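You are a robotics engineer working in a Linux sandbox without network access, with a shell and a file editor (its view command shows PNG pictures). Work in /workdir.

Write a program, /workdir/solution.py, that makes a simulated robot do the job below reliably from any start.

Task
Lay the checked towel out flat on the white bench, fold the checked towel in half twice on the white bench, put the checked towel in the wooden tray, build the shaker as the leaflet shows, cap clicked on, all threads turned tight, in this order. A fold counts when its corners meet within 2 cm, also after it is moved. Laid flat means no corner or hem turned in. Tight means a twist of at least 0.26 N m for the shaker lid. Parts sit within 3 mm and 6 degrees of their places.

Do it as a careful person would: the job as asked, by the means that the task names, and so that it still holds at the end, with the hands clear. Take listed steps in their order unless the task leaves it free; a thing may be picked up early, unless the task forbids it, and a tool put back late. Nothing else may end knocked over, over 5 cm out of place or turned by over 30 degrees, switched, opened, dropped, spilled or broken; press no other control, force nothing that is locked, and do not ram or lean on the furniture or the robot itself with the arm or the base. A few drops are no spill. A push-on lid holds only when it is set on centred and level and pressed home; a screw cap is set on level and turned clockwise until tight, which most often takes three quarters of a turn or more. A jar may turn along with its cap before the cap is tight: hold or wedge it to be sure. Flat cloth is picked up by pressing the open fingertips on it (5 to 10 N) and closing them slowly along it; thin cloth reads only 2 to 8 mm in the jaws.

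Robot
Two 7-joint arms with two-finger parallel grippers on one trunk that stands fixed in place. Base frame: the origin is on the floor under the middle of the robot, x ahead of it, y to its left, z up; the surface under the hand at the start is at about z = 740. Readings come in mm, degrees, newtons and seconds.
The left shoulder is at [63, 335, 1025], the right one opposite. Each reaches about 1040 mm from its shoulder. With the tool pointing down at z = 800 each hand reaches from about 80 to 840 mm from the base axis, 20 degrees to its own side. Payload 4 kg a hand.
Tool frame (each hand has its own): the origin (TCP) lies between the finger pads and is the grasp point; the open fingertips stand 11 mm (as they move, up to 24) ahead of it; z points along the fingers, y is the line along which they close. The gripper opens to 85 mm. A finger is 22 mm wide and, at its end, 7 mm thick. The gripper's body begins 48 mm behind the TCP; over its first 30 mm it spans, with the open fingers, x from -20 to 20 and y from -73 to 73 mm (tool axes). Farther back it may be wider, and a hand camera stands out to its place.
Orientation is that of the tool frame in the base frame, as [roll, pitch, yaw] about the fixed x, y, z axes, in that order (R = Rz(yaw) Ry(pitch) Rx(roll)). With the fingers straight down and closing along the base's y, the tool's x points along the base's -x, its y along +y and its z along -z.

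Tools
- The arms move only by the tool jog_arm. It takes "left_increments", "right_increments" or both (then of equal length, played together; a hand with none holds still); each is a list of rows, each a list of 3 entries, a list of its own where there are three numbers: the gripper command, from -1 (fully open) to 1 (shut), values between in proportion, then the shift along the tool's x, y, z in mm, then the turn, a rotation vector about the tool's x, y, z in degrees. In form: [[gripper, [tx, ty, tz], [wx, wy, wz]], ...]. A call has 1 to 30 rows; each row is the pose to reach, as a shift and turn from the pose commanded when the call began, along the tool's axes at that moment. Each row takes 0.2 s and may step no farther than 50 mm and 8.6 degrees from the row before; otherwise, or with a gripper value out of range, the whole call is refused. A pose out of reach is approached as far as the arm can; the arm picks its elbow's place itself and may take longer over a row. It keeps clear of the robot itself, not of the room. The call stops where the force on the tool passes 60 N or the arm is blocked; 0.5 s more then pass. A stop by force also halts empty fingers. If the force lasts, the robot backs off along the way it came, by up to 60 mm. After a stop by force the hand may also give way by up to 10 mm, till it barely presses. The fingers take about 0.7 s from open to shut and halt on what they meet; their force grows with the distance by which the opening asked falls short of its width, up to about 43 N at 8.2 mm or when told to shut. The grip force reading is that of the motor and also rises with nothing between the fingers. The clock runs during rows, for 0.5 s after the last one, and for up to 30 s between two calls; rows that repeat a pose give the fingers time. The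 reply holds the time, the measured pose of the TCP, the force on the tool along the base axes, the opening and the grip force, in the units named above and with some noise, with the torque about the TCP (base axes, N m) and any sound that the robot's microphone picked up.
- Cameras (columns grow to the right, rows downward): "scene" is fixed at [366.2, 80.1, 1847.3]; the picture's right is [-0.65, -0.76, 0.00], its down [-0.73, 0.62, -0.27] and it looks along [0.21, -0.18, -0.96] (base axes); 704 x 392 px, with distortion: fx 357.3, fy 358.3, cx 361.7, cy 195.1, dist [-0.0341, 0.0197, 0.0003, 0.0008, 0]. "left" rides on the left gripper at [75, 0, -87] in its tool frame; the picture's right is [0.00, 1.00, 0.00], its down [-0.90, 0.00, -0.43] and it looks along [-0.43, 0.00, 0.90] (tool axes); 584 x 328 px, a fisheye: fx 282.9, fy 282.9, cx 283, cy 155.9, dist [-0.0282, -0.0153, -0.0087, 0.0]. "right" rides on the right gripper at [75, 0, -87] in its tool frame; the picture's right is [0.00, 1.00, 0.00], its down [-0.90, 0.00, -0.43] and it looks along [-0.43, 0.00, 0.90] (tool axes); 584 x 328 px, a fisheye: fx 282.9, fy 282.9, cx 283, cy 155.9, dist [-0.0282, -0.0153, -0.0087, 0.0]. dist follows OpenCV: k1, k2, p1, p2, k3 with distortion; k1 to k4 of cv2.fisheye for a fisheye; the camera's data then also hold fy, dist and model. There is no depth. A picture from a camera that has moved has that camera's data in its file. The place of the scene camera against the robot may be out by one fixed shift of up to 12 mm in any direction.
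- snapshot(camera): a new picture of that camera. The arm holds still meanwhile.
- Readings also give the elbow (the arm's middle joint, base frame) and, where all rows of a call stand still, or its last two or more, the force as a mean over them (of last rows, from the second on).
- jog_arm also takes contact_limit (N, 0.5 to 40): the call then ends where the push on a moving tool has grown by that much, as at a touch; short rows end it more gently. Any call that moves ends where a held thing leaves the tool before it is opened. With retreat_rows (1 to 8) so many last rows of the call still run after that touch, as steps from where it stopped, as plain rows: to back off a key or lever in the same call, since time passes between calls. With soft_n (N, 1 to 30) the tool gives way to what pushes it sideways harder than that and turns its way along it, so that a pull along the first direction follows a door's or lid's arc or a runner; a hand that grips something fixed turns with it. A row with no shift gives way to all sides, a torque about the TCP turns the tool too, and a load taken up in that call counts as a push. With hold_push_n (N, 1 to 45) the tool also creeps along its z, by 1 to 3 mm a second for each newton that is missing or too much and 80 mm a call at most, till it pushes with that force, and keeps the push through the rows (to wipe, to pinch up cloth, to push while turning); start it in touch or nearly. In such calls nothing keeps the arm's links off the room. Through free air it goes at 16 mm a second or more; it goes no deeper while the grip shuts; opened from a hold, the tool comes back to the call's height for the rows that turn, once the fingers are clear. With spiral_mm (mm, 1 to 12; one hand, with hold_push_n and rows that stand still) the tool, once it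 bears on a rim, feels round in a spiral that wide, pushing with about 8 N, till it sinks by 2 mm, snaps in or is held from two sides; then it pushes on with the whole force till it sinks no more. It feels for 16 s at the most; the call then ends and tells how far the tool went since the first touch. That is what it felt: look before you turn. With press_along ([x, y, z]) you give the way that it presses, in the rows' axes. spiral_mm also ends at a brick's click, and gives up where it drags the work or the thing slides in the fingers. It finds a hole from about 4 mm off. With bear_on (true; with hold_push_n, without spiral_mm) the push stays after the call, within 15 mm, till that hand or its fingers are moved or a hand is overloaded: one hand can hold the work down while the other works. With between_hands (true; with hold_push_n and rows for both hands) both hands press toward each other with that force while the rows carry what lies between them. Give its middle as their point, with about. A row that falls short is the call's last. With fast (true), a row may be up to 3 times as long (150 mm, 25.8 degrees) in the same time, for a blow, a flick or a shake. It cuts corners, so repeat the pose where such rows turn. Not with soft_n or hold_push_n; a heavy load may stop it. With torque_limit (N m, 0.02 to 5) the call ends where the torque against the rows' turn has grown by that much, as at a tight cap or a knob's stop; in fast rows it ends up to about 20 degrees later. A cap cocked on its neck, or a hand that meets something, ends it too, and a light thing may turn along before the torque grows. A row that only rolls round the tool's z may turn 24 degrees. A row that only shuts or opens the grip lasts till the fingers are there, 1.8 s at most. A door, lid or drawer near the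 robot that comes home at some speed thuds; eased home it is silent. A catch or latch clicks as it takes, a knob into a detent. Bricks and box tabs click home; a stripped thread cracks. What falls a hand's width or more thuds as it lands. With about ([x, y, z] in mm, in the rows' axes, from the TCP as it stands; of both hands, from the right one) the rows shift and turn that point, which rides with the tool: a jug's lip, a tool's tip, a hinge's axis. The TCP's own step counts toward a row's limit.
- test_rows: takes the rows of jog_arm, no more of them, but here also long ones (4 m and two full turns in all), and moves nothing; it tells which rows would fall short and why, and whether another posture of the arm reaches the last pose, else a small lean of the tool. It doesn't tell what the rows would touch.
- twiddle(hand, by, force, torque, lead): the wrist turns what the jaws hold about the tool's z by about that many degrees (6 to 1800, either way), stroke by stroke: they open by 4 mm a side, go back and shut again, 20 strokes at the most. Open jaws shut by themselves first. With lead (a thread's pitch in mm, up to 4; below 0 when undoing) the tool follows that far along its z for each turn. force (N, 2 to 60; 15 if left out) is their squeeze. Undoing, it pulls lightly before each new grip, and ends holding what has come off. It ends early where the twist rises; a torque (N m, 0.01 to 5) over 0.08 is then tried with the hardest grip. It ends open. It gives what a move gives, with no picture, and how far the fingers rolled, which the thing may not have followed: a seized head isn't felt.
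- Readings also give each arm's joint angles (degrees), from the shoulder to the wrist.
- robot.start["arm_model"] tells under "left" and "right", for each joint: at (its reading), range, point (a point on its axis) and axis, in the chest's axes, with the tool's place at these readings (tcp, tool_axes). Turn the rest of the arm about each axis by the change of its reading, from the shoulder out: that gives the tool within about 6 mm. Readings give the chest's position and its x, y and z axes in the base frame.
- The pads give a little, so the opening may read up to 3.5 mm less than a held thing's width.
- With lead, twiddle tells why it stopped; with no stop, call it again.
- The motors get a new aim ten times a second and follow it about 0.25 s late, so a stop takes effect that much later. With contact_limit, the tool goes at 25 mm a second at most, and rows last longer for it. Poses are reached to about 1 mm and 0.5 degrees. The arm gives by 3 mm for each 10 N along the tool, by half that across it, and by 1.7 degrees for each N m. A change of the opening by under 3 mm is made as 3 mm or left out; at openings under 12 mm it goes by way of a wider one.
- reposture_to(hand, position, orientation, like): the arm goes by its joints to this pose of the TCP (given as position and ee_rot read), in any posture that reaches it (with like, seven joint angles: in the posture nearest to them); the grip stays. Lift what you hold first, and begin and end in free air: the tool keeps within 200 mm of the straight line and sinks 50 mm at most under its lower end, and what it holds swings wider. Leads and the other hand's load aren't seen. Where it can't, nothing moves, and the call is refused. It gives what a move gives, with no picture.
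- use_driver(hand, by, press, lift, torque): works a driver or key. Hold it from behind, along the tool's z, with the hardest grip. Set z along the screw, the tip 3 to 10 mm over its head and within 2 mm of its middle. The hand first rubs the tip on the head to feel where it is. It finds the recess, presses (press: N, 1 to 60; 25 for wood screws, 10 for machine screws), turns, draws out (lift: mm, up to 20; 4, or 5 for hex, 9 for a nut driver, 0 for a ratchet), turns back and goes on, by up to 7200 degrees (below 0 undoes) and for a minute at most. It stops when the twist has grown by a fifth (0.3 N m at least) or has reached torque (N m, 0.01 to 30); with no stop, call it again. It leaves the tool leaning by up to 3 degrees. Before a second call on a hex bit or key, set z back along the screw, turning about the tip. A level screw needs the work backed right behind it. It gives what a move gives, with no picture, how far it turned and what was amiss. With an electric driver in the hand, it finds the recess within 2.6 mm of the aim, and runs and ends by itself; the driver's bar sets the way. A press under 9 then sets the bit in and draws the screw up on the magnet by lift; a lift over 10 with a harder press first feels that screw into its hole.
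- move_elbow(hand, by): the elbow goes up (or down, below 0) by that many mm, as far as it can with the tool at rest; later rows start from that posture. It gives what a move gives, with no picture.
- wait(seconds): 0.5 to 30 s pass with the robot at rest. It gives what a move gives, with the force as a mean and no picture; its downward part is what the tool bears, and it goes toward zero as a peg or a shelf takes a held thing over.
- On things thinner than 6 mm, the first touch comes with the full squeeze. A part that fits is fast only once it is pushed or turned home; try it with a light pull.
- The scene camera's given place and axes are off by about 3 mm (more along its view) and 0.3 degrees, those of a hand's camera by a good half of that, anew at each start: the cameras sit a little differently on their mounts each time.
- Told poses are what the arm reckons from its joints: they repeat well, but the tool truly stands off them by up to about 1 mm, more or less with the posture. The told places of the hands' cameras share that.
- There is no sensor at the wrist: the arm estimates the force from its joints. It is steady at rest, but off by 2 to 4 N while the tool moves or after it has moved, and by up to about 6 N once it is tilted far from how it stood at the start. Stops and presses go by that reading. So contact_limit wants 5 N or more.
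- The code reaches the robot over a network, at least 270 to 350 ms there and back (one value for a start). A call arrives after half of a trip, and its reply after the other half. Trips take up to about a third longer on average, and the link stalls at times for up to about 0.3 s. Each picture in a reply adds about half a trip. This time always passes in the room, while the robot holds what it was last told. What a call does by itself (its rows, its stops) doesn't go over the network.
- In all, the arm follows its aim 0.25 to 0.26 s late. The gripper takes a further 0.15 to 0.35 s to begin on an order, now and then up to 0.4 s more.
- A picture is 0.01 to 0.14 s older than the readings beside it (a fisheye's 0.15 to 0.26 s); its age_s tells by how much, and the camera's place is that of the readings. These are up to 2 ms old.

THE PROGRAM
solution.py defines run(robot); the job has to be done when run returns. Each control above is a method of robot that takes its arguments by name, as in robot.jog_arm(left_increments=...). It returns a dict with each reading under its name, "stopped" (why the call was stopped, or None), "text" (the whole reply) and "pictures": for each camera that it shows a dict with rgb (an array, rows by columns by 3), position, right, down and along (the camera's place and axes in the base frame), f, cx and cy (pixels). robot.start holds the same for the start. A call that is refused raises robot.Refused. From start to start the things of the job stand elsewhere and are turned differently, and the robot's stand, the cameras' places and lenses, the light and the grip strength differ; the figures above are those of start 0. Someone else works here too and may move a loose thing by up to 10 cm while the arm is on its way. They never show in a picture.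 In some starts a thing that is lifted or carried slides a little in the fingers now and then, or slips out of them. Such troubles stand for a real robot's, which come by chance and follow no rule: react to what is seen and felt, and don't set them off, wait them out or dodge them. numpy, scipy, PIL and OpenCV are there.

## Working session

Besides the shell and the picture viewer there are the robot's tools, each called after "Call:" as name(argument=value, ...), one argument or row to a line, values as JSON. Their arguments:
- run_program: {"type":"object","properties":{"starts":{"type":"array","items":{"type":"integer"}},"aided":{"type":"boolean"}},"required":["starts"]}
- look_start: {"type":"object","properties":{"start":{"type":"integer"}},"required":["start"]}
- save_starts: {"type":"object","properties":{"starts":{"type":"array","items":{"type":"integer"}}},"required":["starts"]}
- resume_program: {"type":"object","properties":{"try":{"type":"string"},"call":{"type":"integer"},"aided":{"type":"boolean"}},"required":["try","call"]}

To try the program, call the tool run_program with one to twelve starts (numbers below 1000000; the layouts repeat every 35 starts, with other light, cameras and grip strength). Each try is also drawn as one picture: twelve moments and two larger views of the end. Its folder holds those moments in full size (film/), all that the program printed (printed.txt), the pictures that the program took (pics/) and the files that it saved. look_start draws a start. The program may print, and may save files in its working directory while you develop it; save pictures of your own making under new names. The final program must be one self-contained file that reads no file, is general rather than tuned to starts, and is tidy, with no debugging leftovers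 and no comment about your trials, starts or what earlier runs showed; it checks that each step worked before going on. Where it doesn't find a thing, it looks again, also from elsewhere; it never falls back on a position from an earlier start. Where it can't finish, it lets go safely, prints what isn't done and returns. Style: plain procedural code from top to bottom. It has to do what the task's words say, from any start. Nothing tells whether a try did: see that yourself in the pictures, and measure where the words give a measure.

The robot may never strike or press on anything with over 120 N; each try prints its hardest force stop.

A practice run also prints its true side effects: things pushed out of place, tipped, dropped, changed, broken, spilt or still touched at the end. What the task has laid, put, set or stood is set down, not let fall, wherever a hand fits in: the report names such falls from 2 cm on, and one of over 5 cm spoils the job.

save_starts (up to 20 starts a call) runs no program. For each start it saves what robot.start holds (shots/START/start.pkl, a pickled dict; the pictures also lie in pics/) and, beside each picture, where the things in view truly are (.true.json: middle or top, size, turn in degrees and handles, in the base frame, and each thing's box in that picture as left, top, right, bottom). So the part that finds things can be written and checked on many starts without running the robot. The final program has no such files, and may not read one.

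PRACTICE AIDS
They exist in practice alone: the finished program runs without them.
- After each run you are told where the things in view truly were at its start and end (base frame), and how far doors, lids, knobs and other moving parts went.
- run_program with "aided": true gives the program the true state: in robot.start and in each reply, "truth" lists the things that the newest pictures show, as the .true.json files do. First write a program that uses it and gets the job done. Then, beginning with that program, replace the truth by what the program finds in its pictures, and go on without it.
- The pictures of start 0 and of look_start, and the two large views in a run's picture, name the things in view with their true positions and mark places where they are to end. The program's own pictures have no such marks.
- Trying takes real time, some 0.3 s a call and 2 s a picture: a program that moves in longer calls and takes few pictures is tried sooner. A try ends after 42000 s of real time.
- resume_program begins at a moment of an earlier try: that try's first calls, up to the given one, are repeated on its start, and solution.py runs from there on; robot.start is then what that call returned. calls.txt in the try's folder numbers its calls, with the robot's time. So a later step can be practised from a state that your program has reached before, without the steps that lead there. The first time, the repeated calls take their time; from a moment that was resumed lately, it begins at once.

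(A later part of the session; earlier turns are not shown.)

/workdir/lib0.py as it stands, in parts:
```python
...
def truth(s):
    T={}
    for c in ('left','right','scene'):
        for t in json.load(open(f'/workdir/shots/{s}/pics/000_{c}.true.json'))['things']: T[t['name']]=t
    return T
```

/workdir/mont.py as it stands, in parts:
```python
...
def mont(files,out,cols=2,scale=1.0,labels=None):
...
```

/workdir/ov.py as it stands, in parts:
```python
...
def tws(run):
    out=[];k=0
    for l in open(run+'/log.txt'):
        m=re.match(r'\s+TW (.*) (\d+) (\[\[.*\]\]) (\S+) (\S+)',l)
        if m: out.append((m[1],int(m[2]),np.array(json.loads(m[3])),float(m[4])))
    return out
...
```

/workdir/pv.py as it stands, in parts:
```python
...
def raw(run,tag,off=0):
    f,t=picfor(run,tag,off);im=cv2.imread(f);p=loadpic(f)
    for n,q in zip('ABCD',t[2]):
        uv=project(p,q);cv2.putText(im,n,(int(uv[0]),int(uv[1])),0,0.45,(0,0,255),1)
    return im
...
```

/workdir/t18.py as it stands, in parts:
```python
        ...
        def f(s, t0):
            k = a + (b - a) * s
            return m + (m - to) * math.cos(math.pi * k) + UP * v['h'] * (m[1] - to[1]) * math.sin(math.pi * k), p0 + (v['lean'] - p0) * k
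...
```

```bash
cd /workdir && cat lib0.py mont.py pv.py ov.py sm2.py mock.py; ls runs/ | tail -40; ls runs/029_start20 runs/029_start20/pics | head -80
```

```text
import numpy as np,cv2,json,pickle
def project(p,X):
    X=np.asarray(X,float);d=X-np.asarray(p['position'])
    x=d@np.asarray(p['right']);y=d@np.asarray(p['down']);z=d@np.asarray(p['along'])
    k=p['dist']
    if p['model']=='fisheye':
        r=np.hypot(x,y)+1e-9;t=np.arctan2(r,z);td=t*(1+k[0]*t**2+k[1]*t**4+k[2]*t**6+k[3]*t**8)
        td=np.where(t>1.35,9,td)
        u=td*x/r;v=td*y/r
    else:
        a=x/z;b=y/z;r2=a*a+b*b;s=1+k[0]*r2+k[1]*r2**2+k[4]*r2**3
        u=a*s+2*k[2]*a*b+k[3]*(r2+2*a*a);v=b*s+k[2]*(r2+2*b*b)+2*k[3]*a*b
    return np.stack([p['cx']+p['f']*u,p['cy']+p['fy']*v],-1)
def ortho(p,x0,x1,y0,y1,z,s=1.0):
    xs=np.arange(x1,x0,-s);ys=np.arange(y1,y0,-s)
    X,Y=np.meshgrid(xs,ys,indexing='ij')
    uv=project(p,np.stack([X,Y,np.full_like(X,z)],-1)).astype(np.float32)
    return cv2.remap(p['rgb'],uv[...,0],uv[...,1],cv2.INTER_CUBIC)
def loadpic(f):
    p=json.load(open(f[:-4]+'.json'));p['rgb']=cv2.imread(f)[...,::-1].copy()
    for k in('position','right','down','along'):p[k]=np.array(p[k])
    return p
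def truth(s):
    T={}
    for c in ('left','right','scene'):
        for t in json.load(open(f'/workdir/shots/{s}/pics/000_{c}.true.json'))['things']: T[t['name']]=t
    return T
import sys,cv2,numpy as np
def mont(files,out,cols=2,scale=1.0,labels=None):
    ims=[cv2.imread(f) if isinstance(f,str) else f for f in files]
    ims=[cv2.resize(i,None,fx=scale,fy=scale,interpolation=cv2.INTER_CUBIC if scale>1 else cv2.INTER_AREA) for i in ims]
    h=max(i.shape[0] for i in ims);w=max(i.shape[1] for i in ims)
    rows=(len(ims)+cols-1)//cols
    M=np.zeros((rows*h,cols*w,3),np.uint8)
    for k,i in enumerate(ims):
        r,c=divmod(k,cols);M[r*h:r*h+i.shape[0],c*w:c*w+i.shape[1]]=i
        if labels: cv2.putText(M,str(labels[k]),(c*w+4,r*h+16),0,0.5,(0,255,255),1)
    cv2.imwrite(out,M)
if __name__=='__main__':
    out=sys.argv[1];cols=int(sys.argv[2]);sc=float(sys.argv[3]);fs=sys.argv[4:]
    mont(fs,out,cols,sc,[f[-32:] for f in fs])
import sys,math;sys.path.insert(0,'/workdir')
from ov import *
def picfor(run,tag,off=0):
    fs=sorted(glob.glob(run+'/pics/*.png'))
    names=[l for l in open(run+'/log.txt') if ' snap ' in l or l.strip().startswith('TW')]
    k=[i for i,l in enumerate(names) if re.match(r'TW %s \d+ '%tag,l.strip())][0]
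    return fs[3+k+off],[t for t in tws(run) if t[0]==tag][0]
def raw(run,tag,off=0):
    f,t=picfor(run,tag,off);im=cv2.imread(f);p=loadpic(f)
    for n,q in zip('ABCD',t[2]):
        uv=project(p,q);cv2.putText(im,n,(int(uv[0]),int(uv[1])),0,0.45,(0,0,255),1)
    return im
def top(run,tag,off=0,z=748,size=328):
    f,t=picfor(run,tag,off);p=loadpic(f);c=t[2].mean(0);x1=c[0]+280;y1=c[1]+220
    im=ortho(p,x1-size,x1,y1-size,y1,z,1.0)[...,::-1].copy()
    for n,q in zip('ABCD',t[2]):
        uv=(int(y1-q[1]),int(x1-q[0]));cv2.circle(im,uv,3,(0,0,255),1);cv2.putText(im,n,uv,0,0.45,(0,0,255),1)
    return im
import sys,glob,cv2,re,json,numpy as np,os
from lib0 import *
from mont import mont
def tws(run):
    out=[];k=0
    for l in open(run+'/log.txt'):
        m=re.match(r'\s+TW (.*) (\d+) (\[\[.*\]\]) (\S+) (\S+)',l)
        if m: out.append((m[1],int(m[2]),np.array(json.loads(m[3])),float(m[4])))
    return out
def both(fl,fr,x0,x1,y0,y1,s,z=742):
    a=ortho(loadpic(fl),x0,x1,y0,y1,z,s);b=ortho(loadpic(fr),x0,x1,y0,y1,z,s)
    h=a.shape[1]//2
    a[:,h:]=b[:,h:]
    return a[...,::-1].copy()
def pairs(run):
    fs=sorted(glob.glob(run+'/pics/*.png'))[3:]
    names=[l for l in open(run+'/log.txt') if ' snap ' in l or l.strip().startswith(('TW','AT '))]
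    return [(fs[i-1],fs[i]) for i,l in enumerate(names) if re.match(r'TW (start|l1|flat|f1) \d+ ',l.strip())]
def pairs0(run):
    fs=sorted(glob.glob(run+'/pics/*.png'));o=[]
    for a,b in zip(fs,fs[1:]):
        if a.endswith('left.png') and b.endswith('right.png') and int(os.path.basename(b)[:3])==int(os.path.basename(a)[:3])+1: o.append((a,b))
    return o
if __name__=='__main__':
    tag=sys.argv[1];ims=[];lab=[]
    for run in sys.argv[2:]:
        T=[t for t in tws(run) if t[0] in('start','l1','flat','f1')]
        for t,(a,b) in zip(T,pairs(run)):
            if t[0]!=tag: continue
            c=t[2].mean(0);s=1.2
            x1=c[0]+280;y1=c[1]+220
            im=both(a,b,c[0]-280,x1,c[1]-220,y1,s)
            for n,p in zip('ABCD',t[2]):
                q=(int((y1-p[1])/s),int((x1-p[0])/s));cv2.circle(im,q,4,(0,0,255),1);cv2.putText(im,n,(q[0]+5,q[1]),0,0.5,(0,0,255),1)
            ims.append(im);lab.append(run[-9:]+' %.2f'%t[3])
    mont(ims,'/tmp/m.png',3,1.0,lab)
import sys,re,json,numpy as np,itertools
for run in sys.argv[1:]:
    print('==',run[-9:],end=' ')
    for l in open(run+'/log.txt'):
        m=re.match(r'\s+TW (.*) (\d+) (\[\[.*\]\]) (\S+) (\S+)',l)
        if m:
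            T=np.array(json.loads(m[3]));d=lambda i,j,n=2:','.join('%d'%v for v in(T[i]-T[j])[:n])
            if m[1]=='flat': print('flat',m[4],*['%d'%np.linalg.norm(T[i]-T[j]) for i,j in((0,1),(3,2),(0,3),(1,2))],end='; ')
            elif m[1] in('f1',): print('f1 AD',d(0,3),'BC',d(1,2),end='')
            elif m[1] in('c shut',): print('\n  ',m[1],'AD',d(0,3,3),'z',T[0][2],'AB',d(0,1),'BC',d(1,2),end='')
            elif m[1] in('f2 laid','f2 open','f2 far free','f2 pinned','f2','t pinned','t pinched','t laid','stowed'): print('\n  ',m[1],'A-C',d(0,2,3),'D-C',d(3,2,3),'B-C',d(1,2),'max %d'%max(np.linalg.norm(a-b) for a,b in itertools.combinations(T,2)),end='')
        elif 'NIP scoop' in l or 'NIP corner' in l: print(' [',*l.split()[1:3],']',end='')
        elif re.search('>> (base|RL seen|inx|span)',l): print(' ',l.split()[1],*[round(float(x)) for x in re.findall(r'-?\d+\.\d*',l)],end='')
        elif re.search('stopped|meet|Refus|Error',l): print('\n    !!',l.strip()[-90:],end='')
    print()
import sys,os,pickle,numpy as np,importlib.util,traceback
sys.path.insert(0,'/workdir')
from scipy.spatial.transform import Rotation as Rot
from lib0 import loadpic,truth
import ov
class Refused(Exception): pass
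def balls(p,r,g):
    out=[(p+r@[0,0,z],rad) for z,rad in((10,10+g/4),(-20,14+g/4),(-55,30+g/4),(-90,42),(-140,45),(-200,45),(-260,48),(-310,55))]
    return out+[(p+r@[75,0,-95],28)]
def clear(a,b): return min(np.linalg.norm(p-q)-r-s for p,r in a for q,s in b)
class Mock:
    Refused=Refused
    def __init__(s,start,m):
        s.m=m;s.start=pickle.load(open(f'/workdir/shots/{start}/start.pkl','rb'));s.r={k:v for k,v in s.start.items() if k not in('pictures','arm_model')}
        s.r['text']='';s.r['stopped']=None;s.start['truth']=s.r['truth']=list(truth(start).values());s.pics={};b=truth(start)['white bench']['top'];s.r['truth'].append(dict(name='shaker leaflet',centre=[b[0]+190,b[1]-300,850],yaw=-90))
    def ik(s,h):
        p=np.array(s.r[h+'_position']);r=Rot.from_euler('xyz',s.r[h+'_ee_rot'],degrees=True).as_matrix()
        q,c=s.m.posture(h,p,r)
        if c>3: print('  reach?',h,np.round(p),round(c,1),np.round(q),traceback.extract_stack()[-4].name,traceback.extract_stack()[-5].name)
        s.r[h+'_joint angles']=list(q);s.r[h+'_elbow']=list(s.m.forward(h,q)[2][3])
    def out(s): return dict(s.r)
    def jog_arm(s,left_increments=None,right_increments=None,**kw):
        if left_increments and right_increments: assert len(left_increments)==len(right_increments)
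        cur={h:(np.array(s.r[h+'_position']),Rot.from_euler('xyz',s.r[h+'_ee_rot'],degrees=True)) for h in('left','right')};best=999
        for k in range(len(left_increments or right_increments)):
            B=[]
            for h,rows in(('left',left_increments),('right',right_increments)):
                p,r=cur[h];g=s.r[h+'_finger_gap']
                if rows: p,r,g=p+r.apply(rows[k][1]),r*Rot.from_rotvec(rows[k][2],degrees=True),(1-rows[k][0])*42.5
                B.append(balls(p,r.as_matrix(),g))
            best=min(best,clear(*B))
        if best<25: print('  CLOSE',round(best),[f.name+str(f.lineno) for f in traceback.extract_stack()[-6:-1]])
        for h,rows in(('left',left_increments),('right',right_increments)):
            if not rows: continue
            assert len(rows)<=30
            p=np.array(s.r[h+'_position']);r=Rot.from_euler('xyz',s.r[h+'_ee_rot'],degrees=True)
            t0,w0=np.zeros(3),Rot.identity()
            for g,t,w in rows:
                W=Rot.from_rotvec(w,degrees=True);d=(w0.inv()*W).as_rotvec(degrees=True)
                k=3 if kw.get('fast') else 1
                if np.linalg.norm(t-t0)>50*k or np.linalg.norm(d)>(24 if np.hypot(*d[:2])<1e-3 else 8.6*k): print('  REFUSED',h,np.linalg.norm(t-t0),d,[f.name+str(f.lineno) for f in traceback.extract_stack()[-5:-1]])
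                t0,w0=np.array(t),W
            s.r[h+'_position']=list(p+r.apply(t0));s.r[h+'_ee_rot']=list((r*w0).as_euler('xyz',degrees=True))
            s.r[h+'_finger_gap']=max(4.0,(1-g)*42.5);s.r[h+'_finger_force']=30;s.ik(h)
        s.r['t']+=0.2*len(left_increments or right_increments)+0.9
        return s.out()
    def reposture_to(s,hand,position,orientation,like=None):
        if like is not None: s.r['t']+=1+np.abs(np.array(like)-s.r[hand+'_joint angles']).max()/20;s.r[hand+'_joint angles']=like
        s.r[hand+'_position']=position;s.r[hand+'_ee_rot']=orientation;s.ik(hand);return s.out()
    def move_elbow(s,**k): return s.out()
    def wait(s,**k): return s.out()
    def twiddle(s,**k): return s.out()
    def snapshot(s,camera): s.r['t']+=0.6;return dict(pictures={camera:s.pics.get(camera) or s.start['pictures'][camera]},truth=s.r['truth'])
if __name__=='__main__':
    run=os.path.abspath(sys.argv[1]);st=int(run.split('start')[-1])
    os.chdir('/tmp/w');sp=importlib.util.spec_from_file_location('m','/workdir/solution.py');m=importlib.util.module_from_spec(sp);sp.loader.exec_module(m)
    R=Mock(st,m);T=[t for t in ov.tws(run) if t[0] in('start','l1','flat','f1')];P=dict(zip([t[0] for t in T],zip(T,ov.pairs(run))))
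    look=m.look
    def lk(c,tag,z=1000):
        if tag in P:
            t,(a,b)=P[tag];R.pics=dict(left=loadpic(a),right=loadpic(b))
            for q in R.r['truth']:
                if q['name']=='checked towel': q['own_corners']=t[2].astype(float);q['lies_open']=t[3]
        return look(c,tag,z)
    m.look=lk
    if len(sys.argv)>2: m.which=lambda r:int(sys.argv[2])
    m.init(R);m.main(R);print('ok t',round(R.r['t']))
026_start2
026_start20
026_start24
026_start27
026_start7
026_start9
027_start13
027_start16
027_start18
027_start21
027_start29
027_start3
027_start30
027_start34
027_start4
027_start8
028_start0
028_start1
028_start11
028_start12
028_start14
028_start16
028_start17
028_start20
028_start22
028_start24
028_start27
028_start9
029_start0
029_start1
029_start11
029_start12
029_start14
029_start16
029_start17
029_start20
029_start22
029_start24
029_start27
029_start9
runs/029_start20:
calls.txt
film
film.png
log.txt
pics
printed.txt
solution.py

runs/029_start20/pics:
000_left.json
000_left.png
000_right.json
000_right.png
000_scene.json
000_scene.png
005_left.json
005_left.png
006_right.json
006_right.png
022_left.json
022_left.png
024_right.json
024_right.png
030_right.json
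030_right.png
040_left.json
040_left.png
041_right.json
041_right.png
056_left.json
056_left.png
057_right.json
057_right.png
064_left.json
064_left.png
068_left.json
068_left.png
072_right.json
072_right.png
078_right.json
078_right.png
081_left.json
081_left.png
084_left.json
084_left.png
085_right.json
085_right.png
090_left.json
090_left.png
091_right.json
091_right.png
096_right.json
096_right.png
098_left.json
098_left.png
106_left.json
106_left.png
107_right.json
107_right.png
111_left.json
111_left.png
114_left.json
114_left.png
116_left.json
116_left.png
121_left.json
121_left.png
125_left.json
125_left.png
```

View /workdir/runs/029_start20/film.png

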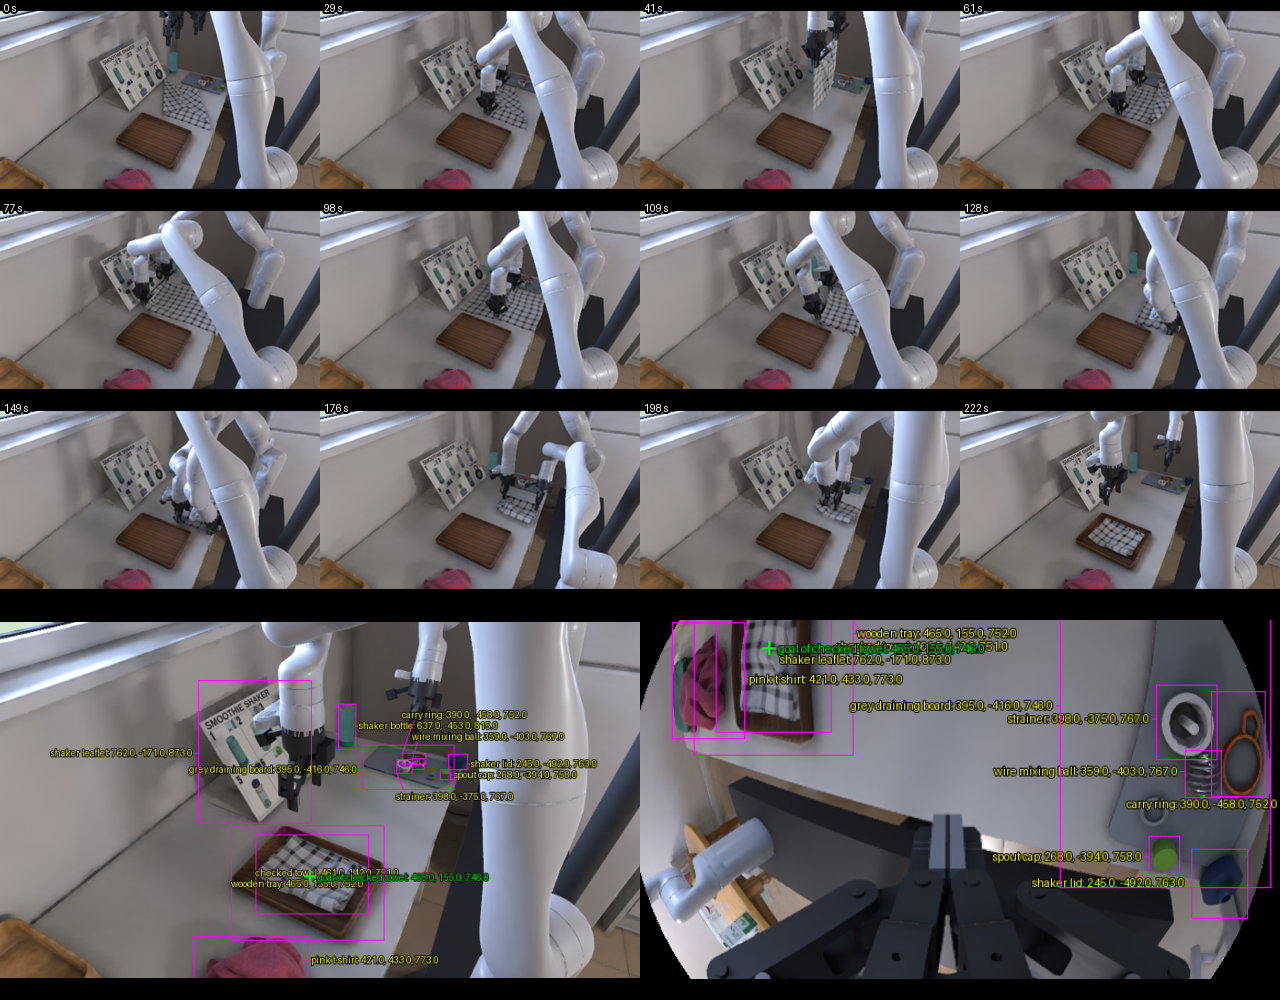

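```bash
cd /workdir && python - <<'E'
import glob
from mont import mont
fs=sorted(glob.glob('runs/029_start20/pics/*.png'))[3:]
mont(fs[5:],'/tmp/m.png',4,0.75,[f[-13:] for f in fs[5:]])
E
python sm2.py runs/029_start20 runs/029_start27; cat runs/029_start20/printed.txt | tail -30
```

```text
== 9_start20 flat 0.99 311 314 449 427; f1 AD -1,10 BC -3,8 [ corner 3.2 ]
   c shut AD 3,2,2 z 775 AB -9,291 BC 0,6  inx 7  RL -7 10 [ scoop 2.0 ]  span 195 192 20 -8  base 10 7 2 1 230 -17
   f2 laid A-C 4,29,30 D-C 4,30,26 B-C 0,5 max 41
   f2 far free A-C 2,29,31 D-C 2,31,26 B-C 0,5 max 42
    !! rm can: row 13 (row 13: the arm would meet the other arm; short by 3.0 mm and 0.0 degrees)
   f2 open A-C 2,9,2 D-C 1,12,2 B-C 0,5 max 12
    !! arm can: row 1 (row 1: the arm would meet the other arm; short by 19.0 mm and 7.0 degrees)
    !! arm can: row 3 (row 3: the arm would meet the other arm; short by 24.0 mm and 0.0 degrees)
   f2 A-C 0,11,1 D-C -1,14,0 B-C 1,6 max 14
   t pinned A-C 0,11,1 D-C -1,14,0 B-C 1,6 max 14 [ corner 12.5 ]
   t pinched A-C -1,12,1 D-C -2,14,0 B-C 0,5 max 14
   t laid A-C -1,15,2 D-C -3,11,0 B-C 1,3 max 15
   stowed A-C -1,16,2 D-C -4,11,0 B-C 1,3 max 16
== 9_start27 flat 1.0 298 316 456 447; f1 AD 0,5 BC -2,9 [ corner 12.8 ]
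   c shut AD 9,0,-5 z 774 AB -36,285 BC 3,5  inx 8  RL -15 8 [ scoop 2.9 ]  span 188 182 39 -5  base -3 0 2 3 228 -21
   f2 laid A-C 17,16,32 D-C 3,16,31 B-C 4,4 max 39
   f2 far free A-C 17,16,32 D-C 3,16,31 B-C 4,4 max 39
   f2 open A-C 2,6,5 D-C -2,2,0 B-C 4,4 max 8
   f2 A-C 1,6,2 D-C -2,2,0 B-C 4,4 max 7
   t pinned A-C 1,7,2 D-C -2,2,0 B-C 4,4 max 7 [ corner 3.2 ]
   t pinched A-C -2,15,2 D-C -3,7,1 B-C 4,3 max 15
   t laid A-C -9,32,0 D-C -8,25,-3 B-C 1,-1 max 34
   stowed A-C -9,30,-1 D-C -8,25,-2 B-C 1,0 max 31
```

View /tmp/m.png

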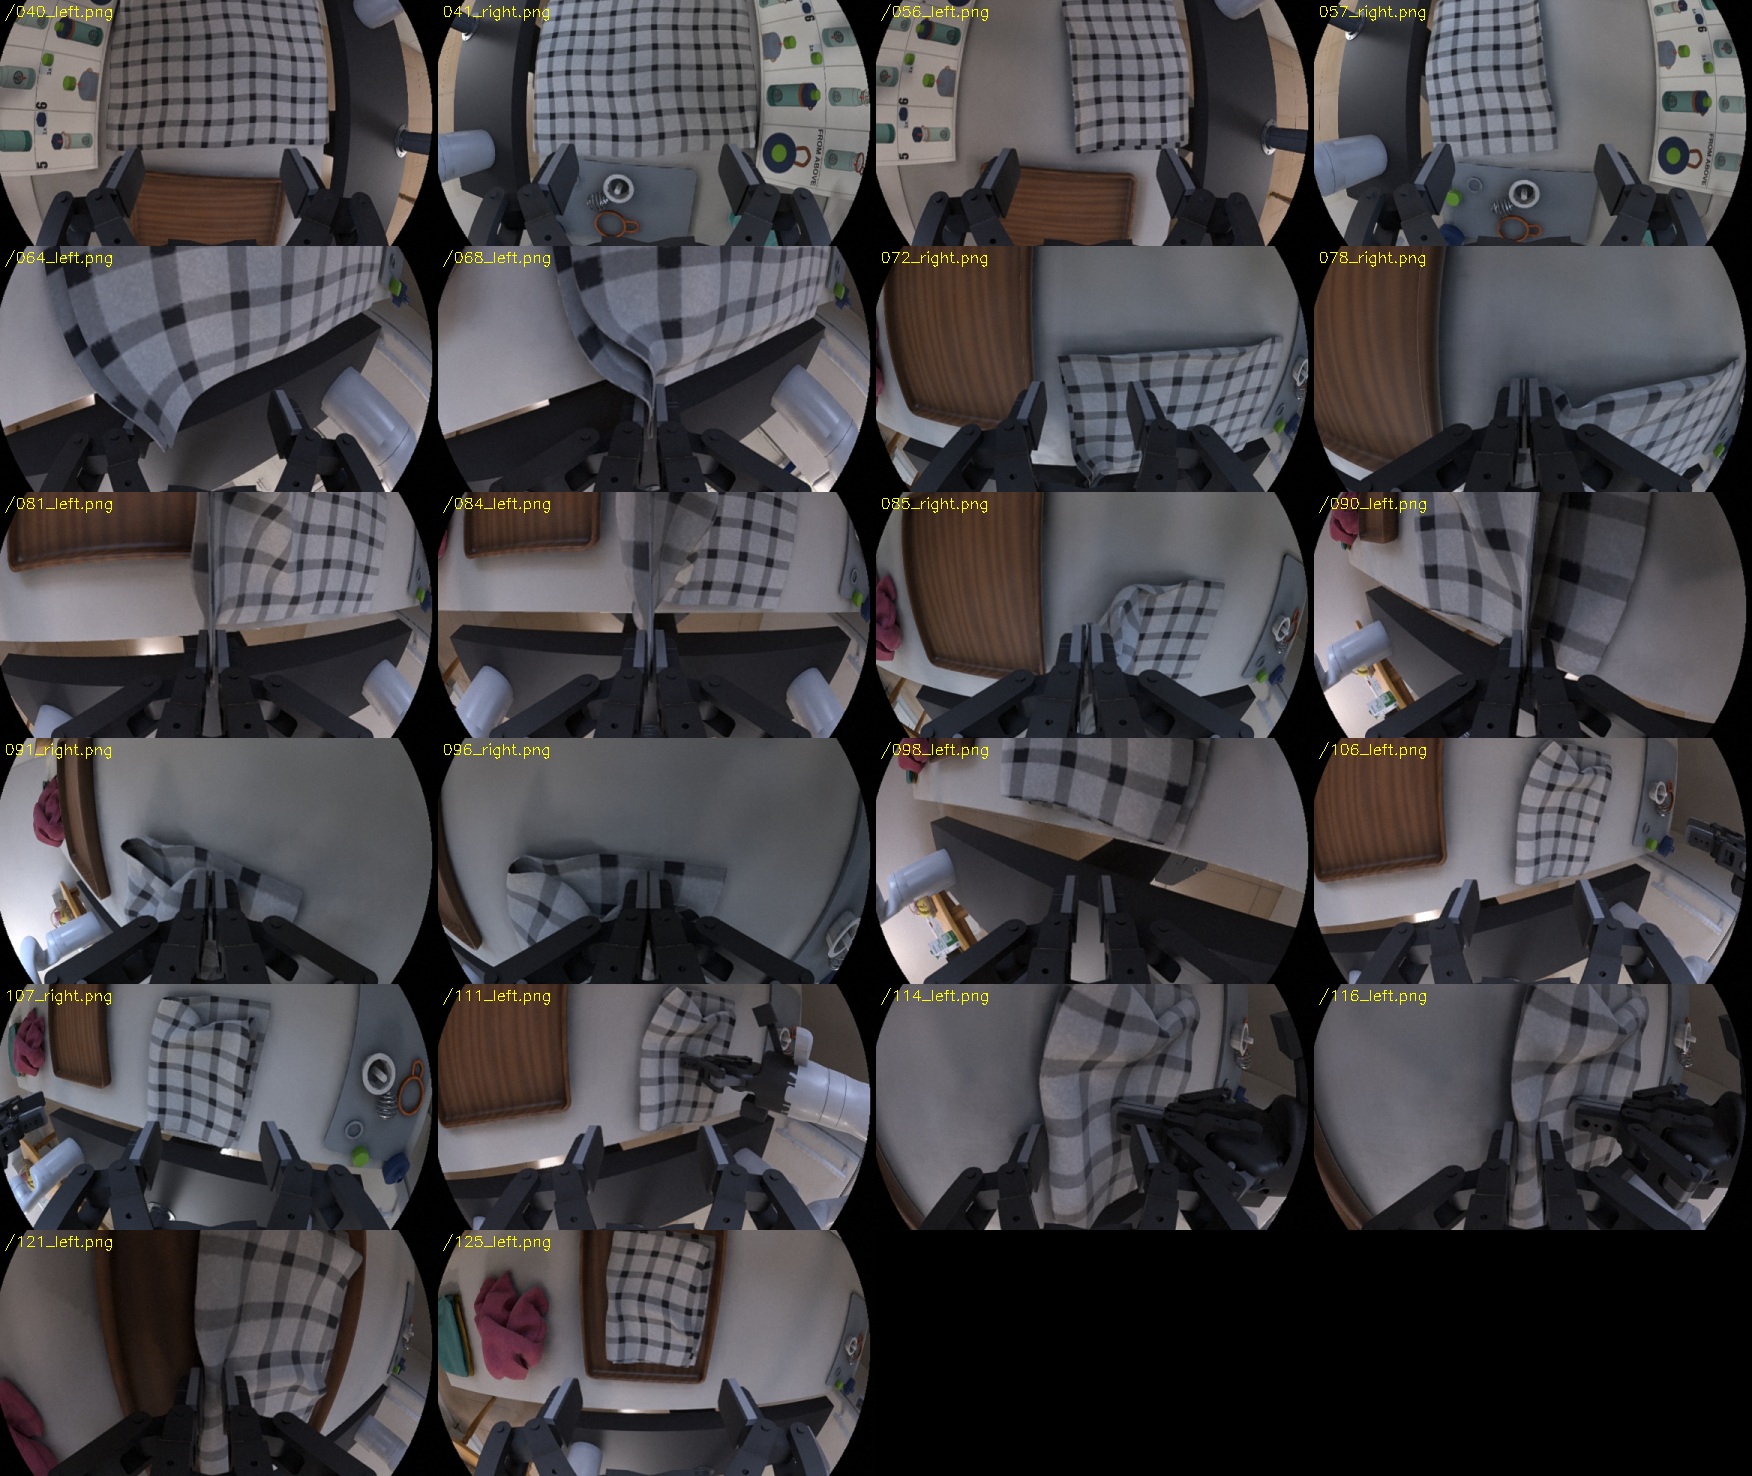

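```bash
cd /workdir && python - <<'E'
from pv import *
ims=[];lab=[]
for s in (9,24,1,11,16,0,14):
    run=f'runs/029_start{s}'
    b=truth(s)['white bench']['top'];edge=b[0]-350
    T=[t for t in tws(run) if t[0] in('f1','under','c shut')][:3]
    print(s,[(t[0],(t[2][[0,3]]-[edge,0,740]).round().tolist()) for t in T])
    ims+=[raw(run,'f1',-1),raw(run,'under'),raw(run,'c shut')];lab+=[s]*3
mont(ims[:15],'/tmp/m.png',3,0.85,lab)
E
```

```text
9 [('f1', [[-26.0, -42.0, -17.0], [-25.0, -48.0, -13.0]]), ('under', [[-22.0, -73.0, 3.0], [-35.0, -58.0, 21.0]]), ('c shut', [[-28.0, -67.0, 9.0], [-37.0, -50.0, 38.0]])]
24 [('f1', [[-20.0, -13.0, -20.0], [-26.0, -18.0, -13.0]]), ('under', [[-17.0, -40.0, 11.0], [-25.0, -47.0, 48.0]]), ('c shut', [[-17.0, -37.0, 13.0], [-24.0, -25.0, 39.0]])]
1 [('f1', [[-28.0, 48.0, -14.0], [-27.0, 38.0, -11.0]]), ('under', [[-32.0, 18.0, 7.0], [-43.0, 19.0, 29.0]]), ('c shut', [[-28.0, 17.0, 0.0], [-38.0, 31.0, 26.0]])]
11 [('f1', [[-27.0, -86.0, -14.0], [-27.0, -99.0, -12.0]]), ('under', [[-43.0, -110.0, -18.0], [-40.0, -114.0, -23.0]]), ('c shut', [[-45.0, -115.0, -14.0], [-49.0, -117.0, -11.0]])]
16 [('f1', [[-25.0, -25.0, -19.0], [-26.0, -31.0, -14.0]]), ('under', [[-27.0, -53.0, 10.0], [-34.0, -51.0, 36.0]]), ('c shut', [[-30.0, -42.0, 13.0], [-32.0, -45.0, 35.0]])]
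0 [('f1', [[-23.0, 39.0, -19.0], [-26.0, 31.0, -14.0]]), ('under', [[-6.0, 10.0, 6.0], [-33.0, 16.0, 37.0]]), ('c shut', [[-33.0, 23.0, 27.0], [-39.0, 21.0, 26.0]])]
14 [('f1', [[-25.0, 68.0, -17.0], [-25.0, 59.0, -14.0]]), ('under', [[-21.0, 47.0, 36.0], [-24.0, 44.0, 34.0]]), ('c shut', [[-25.0, 53.0, 28.0], [-28.0, 51.0, 27.0]])]
```

View /tmp/m.png

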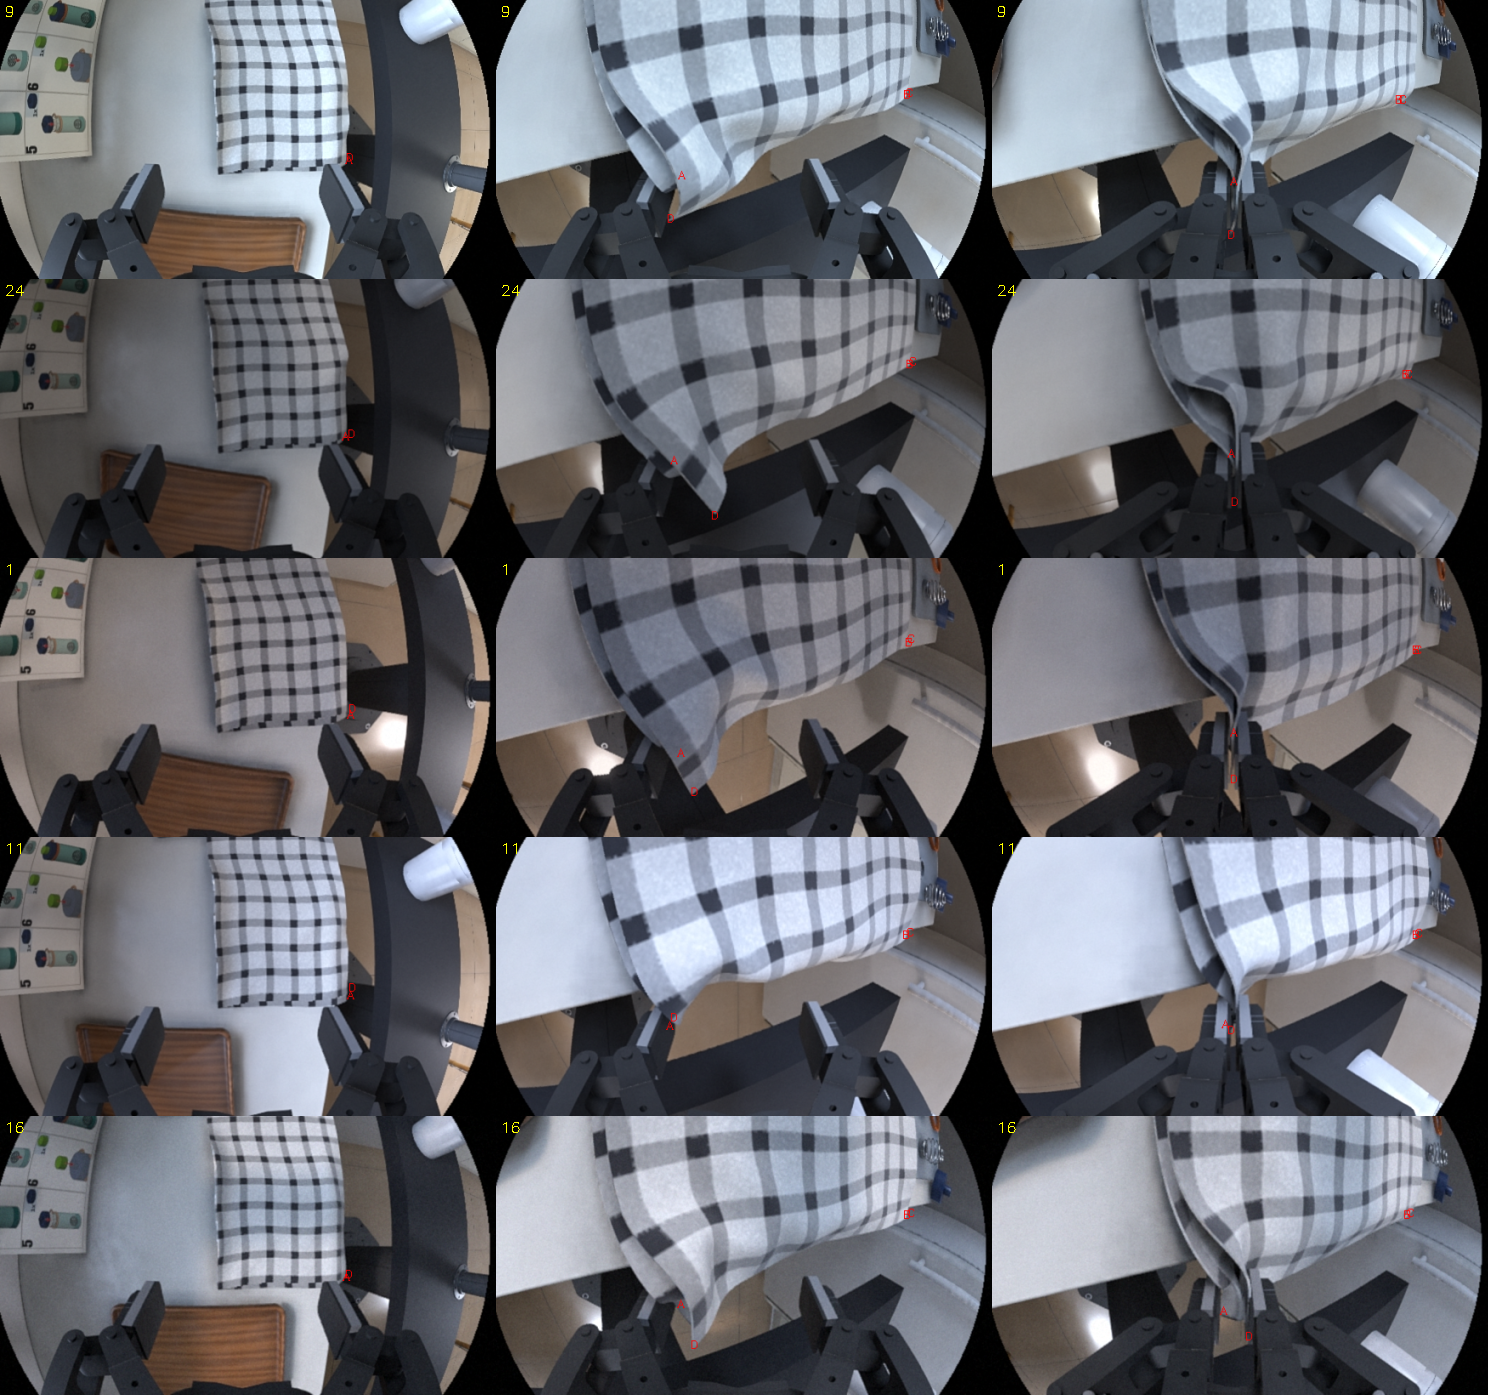

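```bash
cd /workdir && grep -n "def under_grip" -A22 t18.py | head -60; grep -n "under_grip(" t18.py t19.py t20.py; grep -n "V = \|v = {" -A3 t18.py | cut -c1-400; python - <<'E'
from pv import *
for r in ('024','028','029'):
  for run in sorted(glob.glob(f'runs/{r}_start*')):
    s=int(run.split('start')[-1])
    b=truth(s)['white bench']['top'];edge=b[0]-350
    T=[t for t in tws(run) if t[0] in('f1','under','c shut')][:3]
    if len(T)<3: continue
    y=max(T[0][2][0][1],T[0][2][3][1])
    print(r,s,int(b[0]),'|'.join(' '.join('%d,%d,%d'%tuple(p) for p in (t[2][[0,3]]-[edge,y,740])) for t in T),'B',T[0][2][1][0]-edge, T[2][2][1][:2]-T[0][2][1][:2])
E
```

```text
t20.py:51:def under_grip(h, p, inward, r, b, room, g0, out=16):
t20.py:113:    under_grip('right', np.array([edge - 15, yl]), np.array([0, -1.]), side_pose('right', np.array([edge, yl, 740]), -28), bite, 99, 70)
t20.py:177:        under_grip('left', sp, -n, side_pose('left', np.r_[sp, 750], -v['L']), v['b'], 0, 54, 16)
t20.py:205:        under_grip('left', np.array([hem, y]), np.array([1., 0]), r, v['b'], room, 80, 8)
145:    V = lambda sc, bite, dy, h, over, lean, in2, th2, z, sx: dict(hem=(20, 46), un=0, hang=28, sc=sc, bite=bite, dy=dy, h=h, over=over, ox=0, lean=lean, in2=in2, th2=th2, z=z, sx=sx)
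146:    v = {0: V(S1, 28, 70, 0.75, 4, 25, 30, 3, 790, 0), 9: V(S2, 28, 70, 0.75, 4, 25, 24, 3, 790, -30), 24: V(S3, 28, 70, 0.75, 4, 15, 38, 3, 790, -30),
147-         20: V(S1, 28, 70, 0.65, 4, 25, 30, 5, 800, -30), 11: V(S2, 24, 70, 0.75, 4, 25, 38, 5, 790, 0), 7: V(S3, 24, 70, 0.65, 4, 25, 24, 5, 800, 0),
148-         27: V(S1, 28, 70, 0.75, 4, 15, 30, 3, 800, -55), 1: V(S2, 32, 70, 0.75, 4, 25, 30, 1, 790, -30), 12: V(S3, 32, 70, 0.85, 4, 25, 38, 3, 800, -55),
149-         2: V(S1, 28, 80, 0.75, 4, 15, 24, 1, 790, 0), 5: V(S2, 28, 70, 0.85, 4, 20, 30, 3, 790, 30), 17: V(S3, 28, 70, 0.75, 4, 25, 30, 3, 810, 0)}[which(robot)]
029 0 680 -23,0,-19 -26,-8,-14|-6,-29,6 -33,-23,37|-33,-16,27 -39,-18,26 B -7.0 [-11  10]
029 1 730 -28,0,-14 -27,-10,-11|-32,-30,7 -43,-29,29|-28,-31,0 -38,-17,26 B 8.0 [-10   8]
029 11 630 -27,0,-14 -27,-13,-12|-43,-24,-18 -40,-28,-23|-45,-29,-14 -49,-31,-11 B -9.0 [-2  0]
029 12 680 -27,0,-15 -26,-5,-12|-25,-22,17 -32,-25,36|-28,-15,30 -32,-15,32 B -2.0 [-11   9]
029 14 630 -25,0,-17 -25,-9,-14|-21,-21,36 -24,-24,34|-25,-15,28 -28,-17,27 B -17.0 [-2 15]
029 16 680 -25,0,-19 -26,-6,-14|-27,-28,10 -34,-26,36|-30,-17,13 -32,-20,35 B -12.0 [-6  7]
029 17 580 -26,0,-14 -27,-9,-10|-21,-18,34 -24,-24,36|-21,-14,34 -24,-16,33 B 10.0 [-8  7]
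029 20 580 -28,0,-14 -27,-10,-11|-17,-21,41 -20,-25,38|-21,-13,35 -24,-15,33 B -2.0 [-10  10]
029 22 680 -23,0,-61 5,-17,5|-29,-9,-39 -7,-35,30|-13,-5,-21 -5,-19,26 B -22.0 [1 3]
029 24 630 -20,0,-20 -26,-5,-13|-17,-27,11 -25,-34,48|-17,-24,13 -24,-12,39 B -3.0 [-17  16]
029 27 730 -29,0,-11 -29,-5,-9|-32,-23,23 -31,-27,46|-19,-16,34 -28,-16,39 B 23.0 [-6  4]
029 9 630 -26,0,-17 -25,-6,-13|-22,-31,3 -35,-16,21|-28,-25,9 -37,-8,38 B -6.0 [-16  23]
```

```bash
cd /workdir && sed -n 20,75p t18.py | cut -c1-260; python - <<'E'
from pv import *
for r in ('024','026'):
  for run in sorted(glob.glob(f'runs/{r}_start*')):
    s=int(run.split('start')[-1])
    b=truth(s)['white bench']['top'];edge=b[0]-350
    A=tws(run);k=[i for i,t in enumerate(A) if t[0]=='f1']
    if not k: continue
    T=A[k[0]:k[0]+4]
    y=max(T[0][2][0][1],T[0][2][3][1])
    print(r,s,int(b[0]),'|'.join(t[0]+' '+' '.join('%d,%d,%d'%tuple(p) for p in (t[2][[0,3]]-[edge,y,740])) for t in T))
E
```

```text
    return p, u, np.array([-u[1], u[0]]), width


def side_pose(h, t, phi):
    psi = 0
    while psi < 30 and np.linalg.norm(t - 333 * (rotv([phi, 0, 0]) @ rotv([0, psi, 0]) @ down(0))[:, 2] - SHOULDER[h]) < 312:
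        psi += 0.5
    return lean(h, t + 24 * UP, 0, Rot.from_matrix(rotv([phi, 0, 0]) @ rotv([0, psi, 0])).as_rotvec(degrees=True))


def by_finger(t, r, g, side):
    return t - r[:, 2] * tip_reach(g) + side * r[:, 1] * g / 2, r, g


def corner_grip(x, y, bite):
    h = 'left'; g0 = 80
    r = side_pose(h, np.array([x, y, 735.]), -28)
    at = lambda dy, z, g: by_finger(np.array([x, y + dy, z]) + np.array([r[0, 2] * 27, 0, 0]), r, g, 1)
    p = at(22, 708, g0)
    repose(h, p[0] + [20, 0, 130], r)
    move(h, p[0] + [0, 0, 70], r, g0)
    path = line(pos(h), rot(h), *p, n=4) + line(p[0], r, *at(-12, 708, g0), n=3)
    for a in np.radians(np.linspace(0, 62, 6)[1:]):
        path.append(at(-bite * (1 - math.cos(a)) - 12 - (bite - 26) * a, 708 + 42 * math.sin(a), g0))
    play({h: path + [path[-1]]})
    tw('c open', 'left')
    play({h: [at(-bite, 746, g) for g in (66, 52, 38, 24, 13, 13)] + [at(-bite, 746, 0)] * 3})
    if S['last']['left_finger_force'] < 19: clamp([h])
    log('   NIP corner', gap(h), S["last"][h + "_finger_force"])


def carry(knots, n):
    paths = {}
    for h, curve in knots.items():
        t0 = tip(h)
        fix = Rot.from_matrix(rot(h) @ side_pose(h, t0, curve(0, t0)[1]).T).as_rotvec(degrees=True)
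        paths[h] = []
        for s in np.arange(1, n + 1) / n:
            t, phi = curve(s, t0)
            r = rotv(fix * (1 - s)) @ side_pose(h, t, phi)
            paths[h].append((t - 24 * r[:, 2], r, 0))
    play(paths)


def fold2(o, v, T, edge):
    A, B, C, D = T
    p, u, w, width = rod()
    RL, RR = p + w * 156, p - w * 156
    yl = max(A[1], D[1]); nr = (B + C) / 2; bite = v['bite']
    move('right', np.r_[max(p[0], 380), p[1] - 160, 1000])
    corner_grip(edge - 15, yl, bite)
    tw('c shut', 'left')
    repose('right', np.r_[p - w * 60, 930], down(0))
    e = unit(RL - [A[0], yl]); n = np.array([e[1], -e[0]])
    g0, inset, thick, share = v['sc']
    for k in range(3):
024 0 680 f1 -20,0,-21 -25,-9,-13|c open -20,-24,16 -19,-30,41|c shut -24,-15,34 -26,-17,31|f2 pinched -24,-15,34 -26,-17,31
024 1 730 f1 -18,0,-12 -21,-10,-14|c open -16,-26,33 -24,-28,34|c shut -16,-19,31 -25,-22,28|f2 pinched -16,-19,31 -26,-22,28
024 11 630 f1 -16,0,-21 -24,-10,-10|c open -22,-14,23 -27,-17,22|c shut -21,-12,29 -25,-14,26|f2 pinched -20,-12,29 -25,-14,26
024 12 680 f1 -17,0,-18 -23,-7,-12|c open -21,-22,31 -23,-24,36|c shut -20,-18,32 -23,-19,32|f2 pinched -20,-18,32 -23,-19,32
024 17 580 f1 -21,0,-16 -23,-7,-12|c open -21,-24,16 -22,-24,35|c shut -22,-16,28 -24,-17,28|f2 pinched -22,-16,28 -25,-17,28
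024 2 730 f1 -19,0,-15 -25,-10,-11|c open -21,-17,28 -27,-24,27|c shut -19,-15,30 -27,-18,26|f2 pinched -19,-15,30 -27,-18,26
024 20 580 f1 -22,0,-18 -22,-10,-14|c open -21,-27,12 -22,-31,39|c shut -15,-24,11 -22,-15,31|f2 pinched -15,-24,11 -22,-15,31
024 24 630 f1 -21,0,-19 -26,-10,-11|c open -18,-23,19 -18,-31,41|c shut -23,-18,26 -27,-19,25|f2 pinched -22,-18,26 -27,-19,25
024 27 730 f1 -23,0,-18 -25,-8,-11|c open -23,-18,30 -24,-23,33|c shut -24,-15,33 -26,-16,32|f2 pinched -24,-15,33 -25,-16,32
024 5 730 f1 -24,0,-17 -24,-15,-15|c open -25,-20,32 -28,-27,25|c shut -21,-14,32 -26,-19,24|f2 pinched -21,-14,32 -26,-19,24
024 7 680 f1 -19,0,-21 -23,-5,-15|c open -18,-18,16 -22,-21,37|c shut -25,-17,19 -29,-17,21|f2 pinched -25,-17,19 -29,-17,21
024 9 630 f1 -19,0,-21 -24,-8,-13|c open -19,-23,16 -18,-29,41|c shut -25,-21,19 -29,-21,20|f2 pinched -25,-21,19 -29,-21,20
026 0 680 f1 -21,0,-19 -22,-8,-15|f2 scooped -8,14,1 -10,6,3|under -2,-7,21 -15,-17,7|c shut -4,-6,21 -14,-15,5
026 1 730 f1 -24,0,-18 -24,-5,-15|f2 scooped -17,6,-11 -9,1,1
026 11 630 f1 -16,0,-21 -19,-10,-17|f2 scooped -12,10,-15 -13,4,-2|under -15,-8,34 -9,-9,31|c shut -15,-5,31 -9,-6,31
026 12 680 f1 -22,0,-19 -25,-5,-11|f2 scooped -14,7,-4 -15,2,-1|under -8,-12,35 -10,-16,32|c shut -8,-7,32 -11,-8,31
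026 14 630 f1 -24,0,-21 -27,-7,-10|f2 scooped -15,9,-7 -15,1,4|under -8,-13,36 -7,-16,35|c shut -12,-7,31 -11,-7,32
026 17 580 f1 -19,0,-20 -23,-9,-14|f2 scooped -10,11,1 -10,4,3
026 2 730 f1 -24,0,-18 -24,-9,-15|f2 scooped -16,6,-11 -19,-3,-5|under -16,6,-11 -19,-3,-5|c shut -16,6,-11 -19,-3,-5
026 20 580 f1 -24,0,-18 -23,-6,-15|f2 scooped -15,8,-5 -16,1,-4|under -15,8,-5 -16,1,-4|c shut -15,8,-5 -16,1,-4
026 24 630 f1 -19,0,-20 -22,-8,-16|f2 scooped -14,8,-6 -15,0,-4|under -9,-11,34 -11,-14,32|c shut -11,-7,32 -13,-9,30
026 27 730 f1 -22,0,-18 -23,-4,-13|f2 scooped -13,8,-2 -14,3,-1
026 7 680 f1 -23,0,-18 -26,-9,-11|f2 scooped -13,7,-3 -17,-1,0|under -5,-9,35 -10,-15,33|c shut -6,-7,33 -12,-9,30
026 9 630 f1 -18,0,-21 -25,-9,-13|f2 scooped -1,21,1 -2,14,3|under 0,6,29 1,2,26|c shut -2,25,1 1,8,28
```

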